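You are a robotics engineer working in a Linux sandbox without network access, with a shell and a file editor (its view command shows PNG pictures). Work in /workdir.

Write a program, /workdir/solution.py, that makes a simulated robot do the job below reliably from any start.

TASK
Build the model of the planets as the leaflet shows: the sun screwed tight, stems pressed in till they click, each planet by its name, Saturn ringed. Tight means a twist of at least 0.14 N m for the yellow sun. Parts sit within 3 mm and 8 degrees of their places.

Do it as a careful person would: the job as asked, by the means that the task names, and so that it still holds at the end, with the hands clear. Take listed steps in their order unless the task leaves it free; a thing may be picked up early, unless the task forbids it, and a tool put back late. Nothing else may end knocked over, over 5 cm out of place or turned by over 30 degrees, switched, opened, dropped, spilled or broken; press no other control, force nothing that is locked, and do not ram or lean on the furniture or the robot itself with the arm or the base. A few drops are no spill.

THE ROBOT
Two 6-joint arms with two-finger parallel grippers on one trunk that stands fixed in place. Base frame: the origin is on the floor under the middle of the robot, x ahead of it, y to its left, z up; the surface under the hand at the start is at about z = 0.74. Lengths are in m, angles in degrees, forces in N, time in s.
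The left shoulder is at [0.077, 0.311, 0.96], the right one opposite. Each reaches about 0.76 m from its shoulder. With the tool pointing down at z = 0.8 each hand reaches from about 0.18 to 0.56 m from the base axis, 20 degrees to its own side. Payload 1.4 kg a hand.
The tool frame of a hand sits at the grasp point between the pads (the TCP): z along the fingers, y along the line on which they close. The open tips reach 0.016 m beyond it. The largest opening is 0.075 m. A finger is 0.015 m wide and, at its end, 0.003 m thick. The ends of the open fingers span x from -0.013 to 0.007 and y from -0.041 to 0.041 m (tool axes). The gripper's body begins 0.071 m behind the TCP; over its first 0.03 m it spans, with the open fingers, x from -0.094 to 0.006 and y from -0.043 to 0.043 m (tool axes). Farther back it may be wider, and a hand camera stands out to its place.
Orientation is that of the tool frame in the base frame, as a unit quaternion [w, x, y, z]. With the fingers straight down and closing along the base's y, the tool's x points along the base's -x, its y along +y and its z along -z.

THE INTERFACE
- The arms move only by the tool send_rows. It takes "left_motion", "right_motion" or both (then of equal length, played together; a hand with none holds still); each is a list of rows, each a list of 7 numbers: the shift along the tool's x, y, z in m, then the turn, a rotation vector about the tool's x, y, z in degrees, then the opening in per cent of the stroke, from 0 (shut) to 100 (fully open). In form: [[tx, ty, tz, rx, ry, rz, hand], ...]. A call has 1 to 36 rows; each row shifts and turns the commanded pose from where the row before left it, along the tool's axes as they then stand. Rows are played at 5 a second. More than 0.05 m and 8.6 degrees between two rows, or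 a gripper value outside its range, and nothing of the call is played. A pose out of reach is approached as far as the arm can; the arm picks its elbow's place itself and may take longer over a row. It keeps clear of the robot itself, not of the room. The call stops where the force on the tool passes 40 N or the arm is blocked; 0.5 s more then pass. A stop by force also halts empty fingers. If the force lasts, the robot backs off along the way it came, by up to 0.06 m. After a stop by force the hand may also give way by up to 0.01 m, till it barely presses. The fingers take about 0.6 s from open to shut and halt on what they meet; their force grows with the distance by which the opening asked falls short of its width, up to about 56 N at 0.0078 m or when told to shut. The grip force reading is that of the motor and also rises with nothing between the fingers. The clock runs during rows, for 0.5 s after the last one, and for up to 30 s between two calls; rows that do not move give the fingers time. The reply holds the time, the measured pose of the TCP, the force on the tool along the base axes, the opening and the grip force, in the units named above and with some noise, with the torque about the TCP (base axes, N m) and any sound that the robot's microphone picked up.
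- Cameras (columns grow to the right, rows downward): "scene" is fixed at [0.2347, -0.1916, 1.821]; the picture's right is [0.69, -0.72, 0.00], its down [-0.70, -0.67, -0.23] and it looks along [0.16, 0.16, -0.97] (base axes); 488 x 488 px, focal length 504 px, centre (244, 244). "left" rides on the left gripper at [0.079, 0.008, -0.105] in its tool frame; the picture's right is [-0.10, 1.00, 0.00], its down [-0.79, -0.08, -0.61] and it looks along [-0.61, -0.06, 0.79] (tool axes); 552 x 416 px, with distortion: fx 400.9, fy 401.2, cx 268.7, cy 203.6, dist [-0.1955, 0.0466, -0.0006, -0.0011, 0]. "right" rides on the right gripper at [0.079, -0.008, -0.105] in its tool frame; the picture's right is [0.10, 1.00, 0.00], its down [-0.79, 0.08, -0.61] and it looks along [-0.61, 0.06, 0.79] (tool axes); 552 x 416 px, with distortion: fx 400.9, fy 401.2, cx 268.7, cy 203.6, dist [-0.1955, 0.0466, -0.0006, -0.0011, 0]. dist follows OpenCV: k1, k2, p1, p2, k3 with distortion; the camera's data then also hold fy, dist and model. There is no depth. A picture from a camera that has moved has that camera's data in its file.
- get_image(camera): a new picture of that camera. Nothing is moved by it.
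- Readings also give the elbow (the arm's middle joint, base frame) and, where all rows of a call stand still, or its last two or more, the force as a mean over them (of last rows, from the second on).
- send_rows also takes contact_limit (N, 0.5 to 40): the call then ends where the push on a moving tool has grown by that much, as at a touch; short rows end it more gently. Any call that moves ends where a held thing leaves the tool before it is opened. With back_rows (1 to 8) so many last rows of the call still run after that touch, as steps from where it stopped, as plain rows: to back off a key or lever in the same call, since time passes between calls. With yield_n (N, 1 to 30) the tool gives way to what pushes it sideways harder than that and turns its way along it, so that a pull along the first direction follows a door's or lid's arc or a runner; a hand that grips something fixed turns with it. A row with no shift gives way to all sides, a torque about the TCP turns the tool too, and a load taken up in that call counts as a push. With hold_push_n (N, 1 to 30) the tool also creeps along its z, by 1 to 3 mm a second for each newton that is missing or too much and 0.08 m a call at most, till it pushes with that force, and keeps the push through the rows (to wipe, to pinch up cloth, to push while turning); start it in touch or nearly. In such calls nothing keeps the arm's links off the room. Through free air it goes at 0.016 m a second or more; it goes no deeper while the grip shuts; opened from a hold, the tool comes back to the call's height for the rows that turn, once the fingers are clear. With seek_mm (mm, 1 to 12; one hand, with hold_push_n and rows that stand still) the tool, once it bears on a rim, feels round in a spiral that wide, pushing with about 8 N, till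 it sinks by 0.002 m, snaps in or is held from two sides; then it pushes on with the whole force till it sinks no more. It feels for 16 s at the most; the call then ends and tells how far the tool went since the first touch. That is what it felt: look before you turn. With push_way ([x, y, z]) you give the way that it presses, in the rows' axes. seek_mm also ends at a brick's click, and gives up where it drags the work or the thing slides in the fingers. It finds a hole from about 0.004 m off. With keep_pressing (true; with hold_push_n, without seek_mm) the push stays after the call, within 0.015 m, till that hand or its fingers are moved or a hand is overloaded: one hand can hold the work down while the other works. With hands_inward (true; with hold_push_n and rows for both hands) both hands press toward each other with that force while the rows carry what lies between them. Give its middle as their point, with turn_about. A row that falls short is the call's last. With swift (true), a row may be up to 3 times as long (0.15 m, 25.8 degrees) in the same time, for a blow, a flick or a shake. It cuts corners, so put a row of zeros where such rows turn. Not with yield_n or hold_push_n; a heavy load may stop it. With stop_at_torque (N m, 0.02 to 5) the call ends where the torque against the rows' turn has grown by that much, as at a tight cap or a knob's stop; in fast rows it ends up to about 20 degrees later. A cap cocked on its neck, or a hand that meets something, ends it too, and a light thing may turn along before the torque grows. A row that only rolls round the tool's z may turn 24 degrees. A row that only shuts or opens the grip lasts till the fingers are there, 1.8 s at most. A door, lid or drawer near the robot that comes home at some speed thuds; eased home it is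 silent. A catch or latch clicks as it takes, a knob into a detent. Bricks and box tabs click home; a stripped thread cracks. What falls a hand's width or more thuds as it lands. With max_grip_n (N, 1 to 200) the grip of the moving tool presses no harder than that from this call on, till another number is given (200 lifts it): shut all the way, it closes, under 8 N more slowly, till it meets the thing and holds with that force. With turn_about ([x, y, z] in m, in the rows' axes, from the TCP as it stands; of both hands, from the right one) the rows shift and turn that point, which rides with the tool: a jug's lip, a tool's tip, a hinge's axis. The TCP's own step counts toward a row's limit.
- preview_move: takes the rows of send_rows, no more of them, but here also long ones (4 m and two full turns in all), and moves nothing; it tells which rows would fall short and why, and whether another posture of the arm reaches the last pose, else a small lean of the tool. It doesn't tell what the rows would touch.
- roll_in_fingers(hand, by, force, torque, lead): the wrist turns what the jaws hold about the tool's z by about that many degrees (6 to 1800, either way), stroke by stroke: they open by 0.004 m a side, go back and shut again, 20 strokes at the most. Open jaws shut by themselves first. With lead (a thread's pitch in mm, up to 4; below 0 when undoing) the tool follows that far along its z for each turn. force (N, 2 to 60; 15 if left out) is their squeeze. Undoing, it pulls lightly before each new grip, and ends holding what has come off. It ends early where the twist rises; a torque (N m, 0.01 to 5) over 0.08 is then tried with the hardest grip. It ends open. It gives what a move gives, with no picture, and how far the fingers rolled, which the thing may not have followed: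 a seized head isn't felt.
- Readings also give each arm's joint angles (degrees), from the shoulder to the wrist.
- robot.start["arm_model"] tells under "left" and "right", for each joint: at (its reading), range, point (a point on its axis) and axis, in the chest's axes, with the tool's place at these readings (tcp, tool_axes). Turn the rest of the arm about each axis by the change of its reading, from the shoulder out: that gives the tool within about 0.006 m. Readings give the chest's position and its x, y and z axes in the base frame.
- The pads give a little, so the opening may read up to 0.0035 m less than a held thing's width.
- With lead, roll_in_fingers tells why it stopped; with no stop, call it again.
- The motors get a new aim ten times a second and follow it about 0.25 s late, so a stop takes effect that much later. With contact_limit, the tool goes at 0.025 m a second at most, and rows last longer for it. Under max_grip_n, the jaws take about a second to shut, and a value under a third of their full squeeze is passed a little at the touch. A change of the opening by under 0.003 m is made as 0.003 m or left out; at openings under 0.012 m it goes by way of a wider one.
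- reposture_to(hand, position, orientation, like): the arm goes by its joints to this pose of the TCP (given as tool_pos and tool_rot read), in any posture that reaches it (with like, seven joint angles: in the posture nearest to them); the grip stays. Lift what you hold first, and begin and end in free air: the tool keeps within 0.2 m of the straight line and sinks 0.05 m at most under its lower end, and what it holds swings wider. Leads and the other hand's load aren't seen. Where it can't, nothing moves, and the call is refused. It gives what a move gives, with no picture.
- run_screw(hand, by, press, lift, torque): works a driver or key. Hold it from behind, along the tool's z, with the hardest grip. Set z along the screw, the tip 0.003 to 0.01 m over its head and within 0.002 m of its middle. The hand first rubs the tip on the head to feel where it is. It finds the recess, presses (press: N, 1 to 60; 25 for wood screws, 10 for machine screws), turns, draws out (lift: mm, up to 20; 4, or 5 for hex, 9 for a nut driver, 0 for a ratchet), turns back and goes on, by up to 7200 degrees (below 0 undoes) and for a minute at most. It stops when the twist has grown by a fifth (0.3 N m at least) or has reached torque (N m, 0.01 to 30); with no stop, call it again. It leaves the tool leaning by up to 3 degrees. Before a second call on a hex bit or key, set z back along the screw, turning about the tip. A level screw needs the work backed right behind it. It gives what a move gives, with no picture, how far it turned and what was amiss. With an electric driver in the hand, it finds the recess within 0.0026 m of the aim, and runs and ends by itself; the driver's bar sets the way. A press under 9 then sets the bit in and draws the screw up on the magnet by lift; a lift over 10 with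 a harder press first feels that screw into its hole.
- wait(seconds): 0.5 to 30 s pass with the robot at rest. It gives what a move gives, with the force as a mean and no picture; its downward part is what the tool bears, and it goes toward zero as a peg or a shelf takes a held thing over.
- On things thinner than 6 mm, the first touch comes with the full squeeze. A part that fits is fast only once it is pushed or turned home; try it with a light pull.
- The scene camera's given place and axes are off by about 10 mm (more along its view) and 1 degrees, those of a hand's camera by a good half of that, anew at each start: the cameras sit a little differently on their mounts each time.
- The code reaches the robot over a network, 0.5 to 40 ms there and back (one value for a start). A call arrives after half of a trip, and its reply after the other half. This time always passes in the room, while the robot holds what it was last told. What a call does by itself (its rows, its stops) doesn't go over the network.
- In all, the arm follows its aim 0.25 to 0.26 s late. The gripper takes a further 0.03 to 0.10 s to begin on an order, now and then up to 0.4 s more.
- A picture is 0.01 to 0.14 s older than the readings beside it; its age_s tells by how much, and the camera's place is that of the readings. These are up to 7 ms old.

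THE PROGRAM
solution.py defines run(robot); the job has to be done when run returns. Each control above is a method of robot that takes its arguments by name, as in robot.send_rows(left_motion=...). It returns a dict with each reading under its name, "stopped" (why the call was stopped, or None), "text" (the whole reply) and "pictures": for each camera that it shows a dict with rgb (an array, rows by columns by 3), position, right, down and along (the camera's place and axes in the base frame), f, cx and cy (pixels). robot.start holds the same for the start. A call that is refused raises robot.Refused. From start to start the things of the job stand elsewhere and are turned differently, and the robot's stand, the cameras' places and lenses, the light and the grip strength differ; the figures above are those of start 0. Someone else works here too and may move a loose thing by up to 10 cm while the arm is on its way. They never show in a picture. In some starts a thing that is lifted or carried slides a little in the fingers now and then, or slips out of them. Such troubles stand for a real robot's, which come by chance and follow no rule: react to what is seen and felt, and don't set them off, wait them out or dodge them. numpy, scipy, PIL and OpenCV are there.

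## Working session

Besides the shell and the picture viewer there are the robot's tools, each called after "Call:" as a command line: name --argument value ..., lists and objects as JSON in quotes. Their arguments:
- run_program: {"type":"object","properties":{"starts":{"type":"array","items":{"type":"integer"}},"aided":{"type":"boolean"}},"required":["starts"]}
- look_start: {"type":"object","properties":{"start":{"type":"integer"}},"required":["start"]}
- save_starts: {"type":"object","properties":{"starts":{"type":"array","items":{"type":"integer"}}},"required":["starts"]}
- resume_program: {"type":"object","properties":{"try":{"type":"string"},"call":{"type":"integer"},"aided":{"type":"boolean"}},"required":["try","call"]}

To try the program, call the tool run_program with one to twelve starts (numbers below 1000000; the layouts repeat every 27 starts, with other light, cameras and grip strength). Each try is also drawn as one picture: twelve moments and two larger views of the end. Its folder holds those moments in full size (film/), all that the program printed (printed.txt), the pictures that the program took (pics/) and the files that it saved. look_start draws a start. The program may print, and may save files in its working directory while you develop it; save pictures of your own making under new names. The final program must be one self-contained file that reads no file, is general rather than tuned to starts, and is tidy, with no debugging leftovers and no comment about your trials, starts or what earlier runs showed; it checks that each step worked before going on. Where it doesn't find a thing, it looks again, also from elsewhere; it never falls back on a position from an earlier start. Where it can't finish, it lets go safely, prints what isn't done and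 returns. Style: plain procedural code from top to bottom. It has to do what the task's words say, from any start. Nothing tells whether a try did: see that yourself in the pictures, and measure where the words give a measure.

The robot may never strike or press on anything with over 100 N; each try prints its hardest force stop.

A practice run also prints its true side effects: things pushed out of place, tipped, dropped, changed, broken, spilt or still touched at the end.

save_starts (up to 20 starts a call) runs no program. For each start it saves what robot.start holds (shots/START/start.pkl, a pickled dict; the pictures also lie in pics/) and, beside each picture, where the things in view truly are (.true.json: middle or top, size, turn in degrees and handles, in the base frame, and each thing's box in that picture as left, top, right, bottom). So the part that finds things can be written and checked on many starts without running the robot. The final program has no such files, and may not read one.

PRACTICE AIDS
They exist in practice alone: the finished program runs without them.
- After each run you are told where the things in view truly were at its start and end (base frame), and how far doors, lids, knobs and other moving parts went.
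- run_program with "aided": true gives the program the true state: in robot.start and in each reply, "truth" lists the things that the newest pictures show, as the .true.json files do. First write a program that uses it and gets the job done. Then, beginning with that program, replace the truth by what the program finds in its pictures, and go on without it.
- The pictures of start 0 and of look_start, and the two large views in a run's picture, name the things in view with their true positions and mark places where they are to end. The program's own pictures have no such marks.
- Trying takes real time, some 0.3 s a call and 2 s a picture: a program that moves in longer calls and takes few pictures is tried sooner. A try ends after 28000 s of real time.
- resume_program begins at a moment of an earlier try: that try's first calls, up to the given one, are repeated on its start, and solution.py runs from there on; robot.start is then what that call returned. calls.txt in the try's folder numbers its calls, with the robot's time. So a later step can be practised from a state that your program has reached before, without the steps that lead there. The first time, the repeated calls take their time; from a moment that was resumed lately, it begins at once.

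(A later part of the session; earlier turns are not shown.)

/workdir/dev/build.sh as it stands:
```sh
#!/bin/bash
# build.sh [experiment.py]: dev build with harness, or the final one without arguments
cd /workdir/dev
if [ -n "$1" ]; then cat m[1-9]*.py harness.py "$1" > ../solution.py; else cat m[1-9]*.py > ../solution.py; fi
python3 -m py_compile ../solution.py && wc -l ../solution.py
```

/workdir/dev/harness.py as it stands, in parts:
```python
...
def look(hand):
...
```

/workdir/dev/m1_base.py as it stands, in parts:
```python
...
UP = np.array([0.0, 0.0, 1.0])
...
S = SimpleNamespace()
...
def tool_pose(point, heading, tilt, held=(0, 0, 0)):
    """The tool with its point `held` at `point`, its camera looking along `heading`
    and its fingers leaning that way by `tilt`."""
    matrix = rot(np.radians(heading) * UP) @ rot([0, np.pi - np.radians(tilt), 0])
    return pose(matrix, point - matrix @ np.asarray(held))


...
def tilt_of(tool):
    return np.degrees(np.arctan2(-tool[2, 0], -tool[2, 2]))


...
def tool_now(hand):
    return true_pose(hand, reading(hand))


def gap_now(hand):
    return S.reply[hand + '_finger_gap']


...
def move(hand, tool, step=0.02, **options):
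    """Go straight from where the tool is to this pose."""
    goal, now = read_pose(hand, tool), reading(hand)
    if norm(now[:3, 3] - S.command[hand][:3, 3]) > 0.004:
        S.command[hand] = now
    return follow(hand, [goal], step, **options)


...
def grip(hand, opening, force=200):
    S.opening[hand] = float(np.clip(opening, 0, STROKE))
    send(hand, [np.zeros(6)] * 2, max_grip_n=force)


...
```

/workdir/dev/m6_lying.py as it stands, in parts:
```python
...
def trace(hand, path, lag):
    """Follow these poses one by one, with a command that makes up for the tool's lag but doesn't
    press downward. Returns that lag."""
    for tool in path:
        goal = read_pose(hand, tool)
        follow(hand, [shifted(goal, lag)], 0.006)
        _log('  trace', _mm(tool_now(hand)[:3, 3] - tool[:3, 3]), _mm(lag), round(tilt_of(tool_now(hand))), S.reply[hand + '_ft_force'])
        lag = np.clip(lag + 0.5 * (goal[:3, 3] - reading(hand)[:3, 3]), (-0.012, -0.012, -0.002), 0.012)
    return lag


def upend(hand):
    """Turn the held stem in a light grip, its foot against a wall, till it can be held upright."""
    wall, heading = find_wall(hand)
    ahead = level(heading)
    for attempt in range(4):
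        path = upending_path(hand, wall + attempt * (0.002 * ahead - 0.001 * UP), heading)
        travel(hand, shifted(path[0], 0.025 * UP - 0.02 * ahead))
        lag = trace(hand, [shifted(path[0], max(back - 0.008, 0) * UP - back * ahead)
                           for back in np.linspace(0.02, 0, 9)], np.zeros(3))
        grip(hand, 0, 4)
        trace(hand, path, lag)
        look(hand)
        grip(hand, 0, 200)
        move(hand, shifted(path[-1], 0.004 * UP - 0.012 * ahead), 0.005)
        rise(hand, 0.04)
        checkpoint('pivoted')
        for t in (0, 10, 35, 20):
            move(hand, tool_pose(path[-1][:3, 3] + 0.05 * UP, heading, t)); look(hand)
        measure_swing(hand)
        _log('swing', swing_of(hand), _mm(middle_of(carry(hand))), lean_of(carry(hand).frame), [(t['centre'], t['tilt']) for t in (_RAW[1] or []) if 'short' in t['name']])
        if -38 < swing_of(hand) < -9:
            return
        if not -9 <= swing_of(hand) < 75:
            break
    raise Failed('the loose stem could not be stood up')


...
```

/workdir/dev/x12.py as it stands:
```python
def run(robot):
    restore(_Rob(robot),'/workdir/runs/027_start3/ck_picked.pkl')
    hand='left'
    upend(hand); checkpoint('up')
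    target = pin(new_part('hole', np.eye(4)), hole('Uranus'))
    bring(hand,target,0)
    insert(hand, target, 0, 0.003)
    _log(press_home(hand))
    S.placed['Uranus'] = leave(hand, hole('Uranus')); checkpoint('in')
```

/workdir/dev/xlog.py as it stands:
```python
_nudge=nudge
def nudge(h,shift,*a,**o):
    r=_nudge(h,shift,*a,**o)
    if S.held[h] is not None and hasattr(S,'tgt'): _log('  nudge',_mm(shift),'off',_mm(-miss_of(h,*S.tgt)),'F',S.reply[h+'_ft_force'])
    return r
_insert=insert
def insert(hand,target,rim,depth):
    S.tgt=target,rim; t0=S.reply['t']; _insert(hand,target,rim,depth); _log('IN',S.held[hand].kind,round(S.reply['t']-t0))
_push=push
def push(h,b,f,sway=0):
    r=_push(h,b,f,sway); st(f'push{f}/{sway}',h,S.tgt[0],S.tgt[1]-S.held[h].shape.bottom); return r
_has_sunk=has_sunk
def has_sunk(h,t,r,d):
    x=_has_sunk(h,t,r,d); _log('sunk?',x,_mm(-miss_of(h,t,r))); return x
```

```bash
cd /workdir/dev && python3 - <<'E'
s=open('m6_lying.py').read()
s=s.replace("grip(hand, 0, 4)","grip(hand, 0, 1)")
s=s.replace("""        for t in (0, 10, 35, 20):
            move(hand, tool_pose(path[-1][:3, 3] + 0.05 * UP, heading, t)); look(hand)
""","")
s=s.replace("round(tilt_of(tool_now(hand))), S.reply[hand + '_ft_force'])","round(tilt_of(tool_now(hand))), S.reply[hand + '_gripper_force'], gap_now(hand))")
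s=s.replace("for attempt in range(4):","for attempt in range(2):")
open('m6_lying.py','w').write(s)
E
cat xlib.py xlog.py x12.py > /tmp/x.py; ./build.sh /tmp/x.py
```

```text
2084 ../solution.py
```

Call:
resume_program --try "027_start3" --call 1158 --aided true

```text
start 3: the program crashed; ended at 1397 s after 67 calls; force stops 0; side effects: sm stem0 is still touched; picture: runs/029_start3/film.png
truly, at the start (base frame, m): planet board middle [0.515, 0.083, 0.77], turned -84.0 degrees; grey planet middle [0.513, -0.276, 0.754], turned -89.0 degrees; cream planet middle [0.447, -0.197, 0.757], turned -89.0 degrees; blue planet middle [0.581, -0.274, 0.757], turned -89.0 degrees; red planet middle [0.512, -0.196, 0.755], turned -89.0 degrees; orange planet middle [0.652, -0.193, 0.766], turned -89.0 degrees; planet ring middle [0.632, 0.41, 0.755], turned -90.0 degrees; beige planet middle [0.653, -0.273, 0.762], turned -89.0 degrees; teal planet middle [0.448, -0.277, 0.76], turned -89.0 degrees; purple planet middle [0.58, -0.194, 0.759], turned -89.0 degrees; short silver stem middle [0.391, 0.317, 0.749], turned 156.0 degrees; long gold stem middle [0.435, 0.4, 0.786], turned -90.0 degrees; short silver stem middle [0.48, 0.33, 0.771], turned -90.0 degrees; long gold stem middle [0.48, 0.4, 0.786], turned -90.0 degrees; short silver stem middle [0.525, 0.33, 0.771], turned -90.0 degrees; long gold stem middle [0.525, 0.4, 0.786], turned -90.0 degrees
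truly, at the end (base frame, m): planet board middle [0.399, 0.041, 0.77], turned -47.0 degrees; grey planet middle [0.513, -0.276, 0.754], turned -89.0 degrees; cream planet middle [0.447, -0.197, 0.757], turned -89.0 degrees; blue planet middle [0.581, -0.274, 0.757], turned -89.0 degrees; red planet middle [0.512, -0.196, 0.755], turned -89.0 degrees; orange planet middle [0.652, -0.193, 0.766], turned -89.0 degrees; planet ring middle [0.64, 0.413, 0.755], turned -88.0 degrees; beige planet middle [0.653, -0.273, 0.762], turned -89.0 degrees; teal planet middle [0.448, -0.277, 0.76], turned -89.0 degrees; purple planet middle [0.58, -0.194, 0.759], turned -89.0 degrees; short silver stem middle [0.407, 0.306, 0.81], turned -16.0 degrees; long gold stem middle [0.395, 0.112, 0.79], turned -132.0 degrees; short silver stem middle [0.317, 0.071, 0.775], turned -140.0 degrees; long gold stem middle [0.432, 0.072, 0.79], turned -135.0 degrees; short silver stem middle [0.352, 0.033, 0.775], turned -136.0 degrees; long gold stem middle [0.48, 0.02, 0.79], turned -135.0 degrees
ce [-0.4 -0.1 1.6] [-1.1 -1.2 -2. ] 0 57.8 0.0105
[1364 c1198]   trace [0. 0.8 1.7] [-0.9 -1.2 -2. ] 0 57.8 0.0105
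[1365 c1199]   trace [-1.2 0.2 3.6] [-1. -1.6 -2. ] 0 58.1 0.0105
[1366 c1200]   trace [-2.9 0.6 3.4] [-0.4 -1.7 -2. ] -1 58.3 0.0105
[1366 c1201]   trace [-3.6 0.8 3.7] [ 1. -2. -2.] -1 57.8 0.0105
[1367 c1202]   trace [-0.3 0.2 3.4] [ 2.8 -2.4 -2. ] 0 58.2 0.0105
[1368 c1203] l {'max_grip_n': 1} stop: None F [2.6, -1.2, 0.6] gap 0.0113 tool [402.8 300. 780. ] tilt-0.4 cmd-read [ 2.2 -2.6 -5.8] []
[1369 c1204]   trace [ 0.9 -0.1 3.7] [ 2.9 -2.5 -2. ] 0 6.1 0.0113
[1370 c1205]   trace [ 0.4 -0.4 3.3] [ 2.4 -2.4 -2. ] 1 6.2 0.0113
[1372 c1206]   trace [-0.6 -0.2 2.5] [ 2.2 -2.3 -2. ] 2 5.7 0.0113
[1374 c1207]   trace [-0.5 0.9 1.6] [ 2.5 -2.2 -2. ] 3 6.2 0.0113
[1375 c1208]   trace [ 3.1 -0.5 1.1] [ 2.7 -2.7 -2. ] 5 5.7 0.0113
[1376 c1209]   trace [1.8 0.3 0.5] [ 1.1 -2.5 -2. ] 6 5.7 0.0113
[1378 c1210]   trace [ 0.4 -0.1 0.8] [ 0.3 -2.7 -2. ] 8 5.8 0.0113
[1378 c1211]   trace [ 0.9 -0.7 -0.3] [ 0.1 -2.7 -2. ] 9 5.8 0.0113
[1380 c1212]   trace [-0.2 -0.5 -0.3] [-0.4 -2.4 -1.9] 10 5.5 0.0113
[1380 c1213]   trace [-1.2 -0.8 -0.2] [-0.3 -2.1 -1.7] 11 6.7 0.0113
[1382 c1214]   trace [-1.9 -1.3 -0.7] [ 0.3 -1.7 -1.6] 12 5.8 0.0113
[1383 c1215]   trace [-2.8 -0.1 -1.2] [ 1.2 -1.1 -1.3] 13 5.9 0.0113
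[1386 c1216]   trace [-3.8 -1.3 0.5] [ 2.6 -1. -0.8] 14 5.9 0.0113
[1388 c1217]   trace [-4.2 0.4 -0.6] [ 4.5 -0.4 -1.2] 14 6.4 0.0113
[1389 c1218]   trace [-4.6 -0.2 -1.1] [ 6.7 -0.5 -1.2] 15 5.9 0.0113
[1392 c1219]   trace [-4.8 0.7 -1.8] [ 9. -0.3 -0.9] 16 6.7 0.0113
[1394 c1220]   trace [-5.1 0.4 -2.3] [11.5 -0.6 -0.3] 16 6.0 0.0113
[1394 c1222] l {'max_grip_n': 200} stop: None F [0.7, -1.2, -0.3] gap 0.0105 tool [404.6 299.9 778.3] tilt16.0 cmd-read [16.7 -0.9 1.1] []
checkpoint pivoted call 1224 t 1397.0
[1397 c1225] swing 33.16469281238481 [415.2 300.3 815.6] 57.14991962573232 [([0.407, 0.306, 0.81], 46), ([0.317, 0.071, 0.775], 0), ([0.352, 0.033, 0.775], 0)]
Traceback (most recent call last):
  File "solution.py", line 2079, in run
    upend(hand); checkpoint('up')
    ~~~~~^^^^^^
  File "solution.py", line 1836, in upend
    raise Failed('the loose stem could not be stood up')
<run_path>.Failed: the loose stem could not be stood up
```

```bash
cd /workdir && head -34 runs/029_start3/printed.txt | cut -c1-200
```

```text
[1326 c1159] travel l [380.9 300.7 798.6] head-2 tilt-26 room8
[1328 c1160]   trace [3.4 0.2 2.2] [0. 0. 0.] -26 58.4 0.0105
[1328 c1161]   trace [-0.4 0.1 0.1] [-1.7 -0.1 -1. ] -26 57.8 0.0105
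[1329 c1162]   trace [-1.7 0. -0.2] [-1.5 -0.2 -1.1] -26 57.8 0.0105
[1330 c1163]   trace [-0.6 0.8 -0.9] [-0.6 -0.1 -1. ] -26 58.0 0.0105
[1330 c1164]   trace [-0.3 -0.4 -0.4] [-0.3 -0.5 -0.5] -26 58.4 0.0105
[1331 c1165]   trace [-1.6 0.6 2.1] [-0.1 -0.3 -0.3] -26 57.9 0.0105
[1332 c1166]   trace [-2.8 0.5 2. ] [ 0.7 -0.5 -1.3] -27 58.1 0.0105
[1333 c1167]   trace [-3.2 0.9 1.8] [ 2.1 -0.7 -2. ] -27 58.2 0.0105
[1333 c1168]   trace [-0.8 0.4 1.9] [ 3.6 -1.1 -2. ] -27 58.2 0.0105
[1334 c1169] l {'max_grip_n': 1} stop: None F [2.8, -0.3, -0.3] gap 0.0113 tool [400.4 299.2 775.8] tilt-27.3 cmd-read [ 3.9 -0.4 -4.5] []
[1335 c1170]   trace [-0.4 0.8 2.2] [ 4. -1.3 -2. ] -27 5.8 0.0113
[1336 c1171]   trace [-2.2 -0.9 0.7] [ 4.1 -1.7 -2. ] -25 5.8 0.0113
[1338 c1172]   trace [-3.6 -0.8 -1. ] [ 5.1 -1.2 -2. ] -23 5.3 0.0113
[1339 c1173]   trace [-3.9 0.3 -1.8] [ 6.8 -0.8 -1.7] -20 6.1 0.0113
[1341 c1174]   trace [-3.2 -1.1 -1.6] [ 8.6 -0.8 -1.1] -18 6.4 0.0113
[1342 c1175]   trace [-2. -0.7 -1.5] [10.1 -0.2 -0.6] -15 5.7 0.0113
[1343 c1176]   trace [-1.5 -0.3 -1.8] [11.  0.1 -0.1] -12 5.5 0.0113
[1345 c1177]   trace [-1.4 -0.3 -1.6] [11.6 0.3 0.4] -9 4.6 0.0113
[1346 c1178]   trace [-0.3 -0.3 -0.4] [12.  0.5 0.9] -6 5.5 0.0113
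[1347 c1179]   trace [-0.8 -0.3 -0.5] [12.  0.6 0.8] -4 5.7 0.0113
[1348 c1180]   trace [-1.2 0.1 -0.4] [12.  0.8 0.7] -1 5.0 0.0113
[1349 c1181]   trace [-2.3 0. -0.8] [12.  0.8 0.6] 2 5.1 0.0113
[1349 c1182]   trace [-3.8 -0.1 -1.7] [12.  0.9 0.6] 5 4.8 0.0113
[1350 c1183]   trace [-4.8 -1.3 -2. ] [12.  1.  1.1] 7 5.8 0.0113
[1351 c1184]   trace [-6.  0.4 -2.6] [12.  1.8 1.7] 10 5.2 0.0113
[1352 c1185]   trace [-6.7 0.2 -2.8] [12.  1.7 2.5] 12 4.6 0.0113
[1352 c1186]   trace [-7.3 0.2 -3.1] [12.  1.8 3.4] 15 5.5 0.0113
[1353 c1188] l {'max_grip_n': 200} stop: None F [0.1, 0.0, 0.0] gap 0.0105 tool [399.2 300.3 777.5] tilt15.5 cmd-read [19.4 1.5 5.8] []
checkpoint pivoted call 1190 t 1355.9
[1356 c1191] swing 32.40350357929511 [414.6 299.7 815.5] 56.394234122277645 [([0.407, 0.307, 0.811], 49), ([0.317, 0.071, 0.775], 0), ([0.352, 0.033, 0.775], 0)]
[1361 c1193] travel l [382.3 300.6 801.3] head-2 tilt0 room44
[1362 c1194]   trace [3.1 1.3 4.8] [0. 0. 0.] 1 58.4 0.0105
[1362 c1195]   trace [1. 0.5 2. ] [-1.5 -0.7 -2. ] 0 58.0 0.0105
```

```bash
cd /workdir/dev; ls -la; wc -l m*.py
```

```text
total 256
drwxr-xr-x 3 agent agent  4096 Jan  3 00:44 .
drwxr-xr-x 9 agent agent  4096 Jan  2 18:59 ..
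drwxr-xr-x 2 agent agent  4096 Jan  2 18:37 __pycache__
-rw-r--r-- 1 agent agent  5827 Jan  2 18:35 ba0.py
-rw-r--r-- 1 agent agent  2259 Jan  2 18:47 ba1.py
-rwxr-xr-x 1 agent agent   287 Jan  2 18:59 build.sh
-rw-r--r-- 1 agent agent  2208 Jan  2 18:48 cal.py
-rw-r--r-- 1 agent agent  1868 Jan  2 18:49 cal2.py
-rw-r--r-- 1 agent agent  1004 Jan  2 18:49 cal3.py
-rw-r--r-- 1 agent agent   722 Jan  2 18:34 cam.py
-rw-r--r-- 1 agent agent   634 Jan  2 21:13 crop.py
-rw-r--r-- 1 agent agent  3913 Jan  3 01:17 harness.py
-rw-r--r-- 1 agent agent  1742 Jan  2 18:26 kin.py
-rw-r--r-- 1 agent agent 14221 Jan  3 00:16 m1_base.py
-rw-r--r-- 1 agent agent 18979 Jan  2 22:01 m2_board.py
-rw-r--r-- 1 agent agent 15745 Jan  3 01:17 m3_parts.py
-rw-r--r-- 1 agent agent  8372 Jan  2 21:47 m4_table.py
-rw-r--r-- 1 agent agent 12690 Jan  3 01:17 m5_grip.py
-rw-r--r-- 1 agent agent  4177 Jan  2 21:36 m6_drag.py
-rw-r--r-- 1 agent agent  9907 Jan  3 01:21 m6_lying.py
-rw-r--r-- 1 agent agent  2410 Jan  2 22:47 m7_build.py
-rw-r--r-- 1 agent agent  1724 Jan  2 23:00 m8_begin.py
-rw-r--r-- 1 agent agent   575 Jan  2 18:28 mont.py
-rw-r--r-- 1 agent agent  2624 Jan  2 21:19 off.py
-rw-r--r-- 1 agent agent  5072 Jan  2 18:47 trk.py
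-rw-r--r-- 1 agent agent   727 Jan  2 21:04 vm.py
-rw-r--r-- 1 agent agent   354 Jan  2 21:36 x1.py
-rw-r--r-- 1 agent agent   178 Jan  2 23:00 x10.py
-rw-r--r-- 1 agent agent   696 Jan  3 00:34 x11.py
-rw-r--r-- 1 agent agent   352 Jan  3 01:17 x12.py
-rw-r--r-- 1 agent agent  1428 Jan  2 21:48 x2.py
-rw-r--r-- 1 agent agent  1028 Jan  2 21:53 x3.py
-rw-r--r-- 1 agent agent   673 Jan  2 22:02 x4.py
-rw-r--r-- 1 agent agent   442 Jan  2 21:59 x5.py
-rw-r--r-- 1 agent agent  1764 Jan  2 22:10 x6.py
-rw-r--r-- 1 agent agent  1133 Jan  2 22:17 x7.py
-rw-r--r-- 1 agent agent  1719 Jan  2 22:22 x8.py
-rw-r--r-- 1 agent agent  1027 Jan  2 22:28 x9.py
-rw-r--r-- 1 agent agent   745 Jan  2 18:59 x_survey.py
-rw-r--r-- 1 agent agent  1648 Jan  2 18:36 xbase.py
-rw-r--r-- 1 agent agent  1838 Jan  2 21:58 xlib.py
-rw-r--r-- 1 agent agent   640 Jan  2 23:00 xlog.py
  387 m1_base.py
  400 m2_board.py
  295 m3_parts.py
  179 m4_table.py
  305 m5_grip.py
   92 m6_drag.py
  197 m6_lying.py
   66 m7_build.py
   44 m8_begin.py
   12 mont.py
 1977 total
```

```bash
cd /workdir/dev; cat m1_base.py
```

```text
"""Build the model of the planets as its leaflet shows.

The hands first calibrate themselves on the printed board, and draw the board into
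reach by its post. Then follow the leaflet's steps: the sun, the long stems, the short
stems, the planets of the long stems, Saturn's ring, the planets of the short stems.
Every part is measured in the hand cameras before it is taken, in the fingers, and in
its place. Lengths are in metres, poses are 4 x 4 matrices in the base frame.
"""
from itertools import product
from types import SimpleNamespace

import cv2
import numpy as np
from scipy import ndimage

# ------------------------------------------------------------------ the robot

HANDS = ('left', 'right')
SIDE = {'left': 1, 'right': -1}
STROKE = 0.075
UPPER_ARM, FOREARM, WRIST, ELBOW_BEND = 0.264, 0.2522, 0.0738, 13.76
WRIST_IN_TOOL = np.array([-0.044, 0.0, -0.166])
JOINT_LOW = np.array([-148.0, -88, 18, -88, 2, -118])
JOINT_HIGH = np.array([173.0, 118, 175, 88, 178, 118])
STIFFNESS = np.array([80.0, 80, 80, 10, 10, 10])
UP = np.array([0.0, 0.0, 1.0])
TABLE = 0.740
TRAVEL_HEIGHT = 0.925

# Spread of an arm's errors: joint zeros, place and lean of its base, link lengths,
# turn and shift of its camera.
ERROR_SPREAD = np.repeat([0.04, 0.008, 0.01, 0.003, 0.008, 0.006], [6, 3, 3, 3, 3, 3])

# -------------------------------------------------------------------- the kit

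BOARD_TOP = 0.762
BOARD_HALF = np.array([0.17, 0.08])
POST = np.array([-0.132, 0.0, 0.0])
POST_SHOULDER = 0.030
HOLES = {
    'Mercury': (-0.078, -0.040), 'Venus': (-0.055, 0.045),
    'Earth': (-0.026, -0.040), 'Mars': (0.0, 0.045),
    'Jupiter': (0.040, -0.040), 'Saturn': (0.070, 0.045),
    'Uranus': (0.115, -0.040), 'Neptune': (0.142, 0.045),
}
HOLE_RIM = 0.00575
ROWS = {'long': ('Venus', 'Mars', 'Saturn', 'Neptune'), 'short': ('Mercury', 'Earth', 'Jupiter', 'Uranus')}
STEM_BODY = {'long': 0.060, 'short': 0.030}

# Radius, depth of the flat bottom under the middle, and tint of each ball. A tint is
# log(red / green) and log(blue / green), less those of the table, and their tolerances.
BALLS = {
    'sun': (0.027, 0.025, (0.0, -1.1, 0.25, 0.7)),
    'Mercury': (0.0095, 0.0075, (-0.17, 0.23, 0.11, 0.11)),
    'Venus': (0.0125, 0.0105, (-0.15, 0.05, 0.12, 0.15)),
    'Earth': (0.013, 0.011, (-0.85, 0.62, 0.4, 0.25)),
    'Mars': (0.0105, 0.0085, (0.7, -0.02, 0.35, 0.25)),
    'Jupiter': (0.022, 0.021, (0.18, -0.25, 0.2, 0.2)),
    'Saturn': (0.018, 0.017, (-0.03, -0.17, 0.11, 0.14)),
    'Uranus': (0.0155, 0.0145, (-0.9, 0.22, 0.45, 0.15)),
    'Neptune': (0.015, 0.014, (0.13, 1.07, 0.25, 0.45)),
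}
TINTS = {'wood': (0, 0, 0.08, 0.1), 'tray': (-0.2, 0.29, 0.1, 0.13), 'ring': (-0.14, 0.1, 0.12, 0.16),
         'long': (0.03, -0.43, 0.18, 0.3), 'short': (-0.16, 0.22, 0.12, 0.16)}

# The tray of the stems, in its own frame.
TRAY_FLOOR, TRAY_RIM, RACK_TOP = 0.745, 0.751, 0.757
TRAY_HALF = np.array([0.135, 0.085])
RACKS = {'long': 0.03, 'short': -0.04}
RACK_HOLES = (-0.105, -0.06, -0.015, 0.03)
RING_SEAT, SUN_SEAT = np.array([0.092, 0.04]), np.array([0.095, -0.047])

S = SimpleNamespace()


class Failed(Exception):
    """A step could not be done."""


class Slipped(Failed):
    """A part has left the fingers."""


# ------------------------------------------------------------------- geometry

def rot(vector):
    return cv2.Rodrigues(np.asarray(vector, float))[0]


def rotvec(matrix):
    axis = np.array([matrix[2, 1] - matrix[1, 2], matrix[0, 2] - matrix[2, 0],
                     matrix[1, 0] - matrix[0, 1]]) / 2
    return axis / max(norm(axis), 1e-12) * np.arctan2(norm(axis), (np.trace(matrix[:3, :3]) - 1) / 2)


def norm(vector):
    return np.linalg.norm(vector, axis=-1)


def unit(vector):
    return vector / np.maximum(norm(vector), 1e-12)[..., None]


def wrap(degrees):
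    return (degrees + 180) % 360 - 180


def bearing(vector):
    return np.degrees(np.arctan2(vector[1], vector[0]))


def level(degrees):
    """The horizontal direction with this bearing."""
    angle = np.radians(degrees)
    return np.stack([np.cos(angle), np.sin(angle), 0 * angle], -1)


def pose(matrix, point):
    result = np.eye(4)
    result[:3, :3], result[:3, 3] = matrix, point
    return result


def inverse(frame):
    return pose(frame[:3, :3].T, -frame[:3, :3].T @ frame[:3, 3])


def place(frame, points):
    return np.asarray(points) @ frame[:3, :3].T + frame[:3, 3]


def shifted(frame, shift):
    return pose(frame[:3, :3], frame[:3, 3] + shift)


def turned(frame, vector, pivot):
    matrix = rot(vector)
    return pose(matrix, pivot - matrix @ pivot) @ frame


def flat_pose(x, y, yaw, height=BOARD_TOP):
    """The frame of something that lies flat at this place."""
    return pose(rot(np.radians(yaw) * UP), [x, y, height])


def axis_pose(point, axis):
    """A frame at `point` with its z along `axis`."""
    normal = np.cross(UP, axis)
    return pose(rot(unit(normal + [1e-12, 0, 0]) * np.arctan2(norm(normal), axis[2])), point)


def lean_of(frame):
    return np.degrees(np.arccos(np.clip(frame[2, 2], -1, 1)))


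def tool_pose(point, heading, tilt, held=(0, 0, 0)):
    """The tool with its point `held` at `point`, its camera looking along `heading`
    and its fingers leaning that way by `tilt`."""
    matrix = rot(np.radians(heading) * UP) @ rot([0, np.pi - np.radians(tilt), 0])
    return pose(matrix, point - matrix @ np.asarray(held))


def heading_of(tool):
    return wrap(bearing(tool[:3, 1]) - 90)


def tilt_of(tool):
    return np.degrees(np.arctan2(-tool[2, 0], -tool[2, 2]))


def solve(residuals, start, spread, scale=np.inf, steps=3):
    """Robust least squares for unknowns that lie within `spread` of zero.
    Returns them, their residuals and their covariance."""
    x = np.array(start, float)
    for _ in range(steps):
        now = residuals(x)
        slope = np.array([(residuals(x + 1e-6 * e) - now) * 1e6 for e in np.eye(len(x))]).T
        weight = 1 / (1 + (now / scale) ** 2)
        normal = slope.T @ (slope * weight[:, None]) + np.diag(1 / spread ** 2)
        x -= np.linalg.solve(normal, slope.T @ (weight * now) + x / spread ** 2)
    return x, residuals(x), np.linalg.inv(normal)


# ----------------------------------------------------------------- kinematics

def shoulder(hand):
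    return np.array([0.06, 0.3 * SIDE[hand], 0.96])


def radial(hand, point):
    return bearing(point - shoulder(hand))


def posture(hand, tool):
    """Joint angles, joint axes and points on these axes; the elbow is straight
    where the pose is out of reach."""
    base, x_axis, z_axis = shoulder(hand), tool[:3, 0], tool[:3, 2]
    wrist = place(tool, WRIST_IN_TOOL)
    yaw = radial(hand, wrist)
    out, across = level(yaw), level(yaw + 90)
    pitch = np.arctan2(z_axis @ out, z_axis[2]) % (2 * np.pi)
    neck = wrist - WRIST * (np.sin(pitch) * out + np.cos(pitch) * UP)
    top = base + 0.02 * out
    span = neck - top
    cosine = (span @ span - UPPER_ARM ** 2 - FOREARM ** 2) / (2 * UPPER_ARM * FOREARM)
    bend = np.arccos(np.clip(cosine, -1, 1))
    lift = np.arctan2(span @ out, span[2]) - np.arctan2(
        FOREARM * np.sin(bend), UPPER_ARM + FOREARM * np.cos(bend))
    elbow = top + UPPER_ARM * (np.sin(lift) * out + np.cos(lift) * UP)
    pivot = np.cos(pitch) * out - np.sin(pitch) * UP
    swing = np.arcsin(np.clip(z_axis @ across, -1, 1))
    roll = np.arctan2(-pivot @ tool[:3, 1], pivot @ x_axis)
    angles = np.degrees([0, lift, bend, pitch - lift - bend, SIDE[hand] * swing, -SIDE[hand] * roll])
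    angles += [-SIDE[hand] * yaw, 0, ELBOW_BEND - 100 * max(cosine - 1, 0), -ELBOW_BEND, 90, 0]
    return angles, (UP, across, across, across, pivot, z_axis), (base, top, elbow, neck, wrist, wrist)


def true_pose(hand, read, errors=None):
    """Where the tool truly is when the motors read this pose."""
    errors = S.errors[hand] if errors is None else errors
    _, axes, points = posture(hand, read)
    links = np.array([unit(points[2] - points[1]), unit(points[3] - points[2]), axes[1]])
    tool = shifted(read, errors[12:15] @ links)
    for joint in range(5, -1, -1):
        tool = turned(tool, errors[joint] * axes[joint], points[joint])
    return shifted(turned(tool, errors[9:12], points[0]), errors[6:9])


def read_pose(hand, tool):
    """What the motors must read for the tool to be truly at this pose."""
    read = tool
    for _ in range(4):
        read = read @ inverse(true_pose(hand, read)) @ tool
    return read


def joint_room(hand, read):
    """Degrees that are left to the nearest joint limit."""
    angles = posture(hand, read)[0]
    return min((angles - JOINT_LOW).min(), (JOINT_HIGH - angles).min())


def reachable(hand, tool, room=2.0):
    return joint_room(hand, tool) > -25 and joint_room(hand, read_pose(hand, tool)) > room


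def bent(hand, read, angles):
    """This pose after the joints have turned on by these angles."""
    _, axes, points = posture(hand, read)
    for joint in range(5, -1, -1):
        read = turned(read, angles[joint] * axes[joint], points[joint])
    return read


def pushing(hand, read, force, point):
    """The command under which the soft joints, held at this pose, exert this force at this point."""
    _, axes, points = posture(hand, read)
    return bent(hand, read, (np.cross(point - np.array(points), force) * axes).sum(1) / STIFFNESS)


def camera_mount(hand, errors):
    return S.mount[hand] @ pose(rot(errors[15:18]), errors[18:21])


# --------------------------------------------------------------------- motion

def reading(hand):
    w, *axis = S.reply[hand + '_tool_rot']
    vector = unit(np.array(axis)) * 2 * np.arctan2(norm(np.array(axis)), w)
    return pose(rot(vector), S.reply[hand + '_tool_pos'])


def tool_now(hand):
    return true_pose(hand, reading(hand))


def gap_now(hand):
    return S.reply[hand + '_finger_gap']


def send(hand, rows, **options):
    """Play rows of shifts and turns at the present opening; True if all were played."""
    opening = 100 * S.opening[hand] / STROKE
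    rows = [[float(value) for value in row] + [opening] for row in rows]
    for first in range(0, len(rows), 36):
        S.reply = S.robot.send_rows(**{hand + '_motion': rows[first:first + 36]}, **options)
        S.heard += S.reply['text'].lower()
        if S.reply['stopped']:
            S.command[hand] = reading(hand)
            return False
    return True


def follow(hand, reads, step=0.03, rest=0, **options):
    """Lead the command through these poses of the motors, in steps of at most `step`."""
    rows, last = [], S.command[hand]
    for goal in reads:
        shift, turn = goal[:3, 3] - last[:3, 3], rotvec(last[:3, :3].T @ goal[:3, :3])
        count = 1 + int(max(norm(shift) / step, np.degrees(norm(turn)) / 7))
        for index in range(count):
            axes = last[:3, :3] @ rot(turn * index / count)
            rows.append(np.r_[axes.T @ shift, np.degrees(turn)] / count)
        last = goal
    S.command[hand] = last
    return send(hand, rows + [np.zeros(6)] * rest, **options)


def nudge(hand, shift, step=0.01, **options):
    return follow(hand, [shifted(S.command[hand], np.asarray(shift))], step, **options)


def move(hand, tool, step=0.02, **options):
    """Go straight from where the tool is to this pose."""
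    goal, now = read_pose(hand, tool), reading(hand)
    if norm(now[:3, 3] - S.command[hand][:3, 3]) > 0.004:
        S.command[hand] = now
    return follow(hand, [goal], step, **options)


def settle(hand, tool, within=0.0005, tries=5):
    """Correct for sag and friction till the tool is at this pose."""
    goal = read_pose(hand, tool)
    for _ in range(tries):
        now, command = reading(hand), S.command[hand]
        shift, turn = goal[:3, 3] - now[:3, 3], rotvec(goal[:3, :3] @ now[:3, :3].T)
        if norm(shift) < within and np.degrees(norm(turn)) < 1.0:
            return
        if not follow(hand, [shifted(turned(command, turn, command[:3, 3]), shift)], 0.01):
            return


def swing_path(hand, start, goal):
    """Poses between two, on an arc round the shoulder, so that they stay in reach."""
    def polar(tool):
        yaw = radial(hand, tool[:3, 3])
        return np.array([yaw, norm((tool[:3, 3] - shoulder(hand))[:2]), tool[2, 3],
                         wrap(heading_of(tool) - yaw), tilt_of(tool)])
    first, last = polar(start), polar(goal)
    count = 1 + int(np.max(np.abs(last - first) / [3.2, 0.028, 0.028, 4.5, 5]))
    path = []
    for yaw, radius, height, roll, tilt in np.linspace(first, last, count + 1)[1:-1]:
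        point = shoulder(hand) + radius * level(yaw)
        path.append(tool_pose(np.r_[point[:2], height], yaw + roll, tilt))
    return path + [goal]


def raised(hand, tool, height):
    """This pose at the given height or over it, drawn in as far as the reach asks."""
    tool = shifted(tool, max(height - tool[2, 3], 0) * UP)
    inward = -level(radial(hand, tool[:3, 3]))
    for back in np.arange(0, 0.15, 0.005):
        if reachable(hand, shifted(tool, back * inward), 4):
            return shifted(tool, back * inward)
    return tool


def travel(hand, tool, height=TRAVEL_HEIGHT):
    """Go up, over everything, and down to this pose."""
    for _ in range(3):
        if norm(reading(hand)[:3, 3] - S.command[hand][:3, 3]) > 0.004:
            S.command[hand] = reading(hand)
        start = raised(hand, tool_now(hand), height)
        path = [start] + [raised(hand, stop, 0) for stop in swing_path(hand, start, raised(hand, tool, height))]
        if not follow(hand, [read_pose(hand, stop) for stop in path + [tool]], 0.04, rest=1):
            break
        if norm(tool_now(hand)[:3, 3] - tool[:3, 3]) < 0.025:
            return settle(hand, tool, 0.005, 2)
    raise Failed(f'the {hand} arm did not get through: {S.reply["stopped"] or "out of reach"}')


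def grip(hand, opening, force=200):
    S.opening[hand] = float(np.clip(opening, 0, STROKE))
    send(hand, [np.zeros(6)] * 2, max_grip_n=force)


def park(hand):
    rest = np.array([0.27, 0.46 * SIDE[hand], 0.95])
    if norm(tool_now(hand)[:3, 3] - rest) > 0.03:
        travel(hand, tool_pose(rest, 15 * SIDE[hand], 5))


def use(hand):
    """Make room for this hand."""
    park('right' if hand == 'left' else 'left')
```

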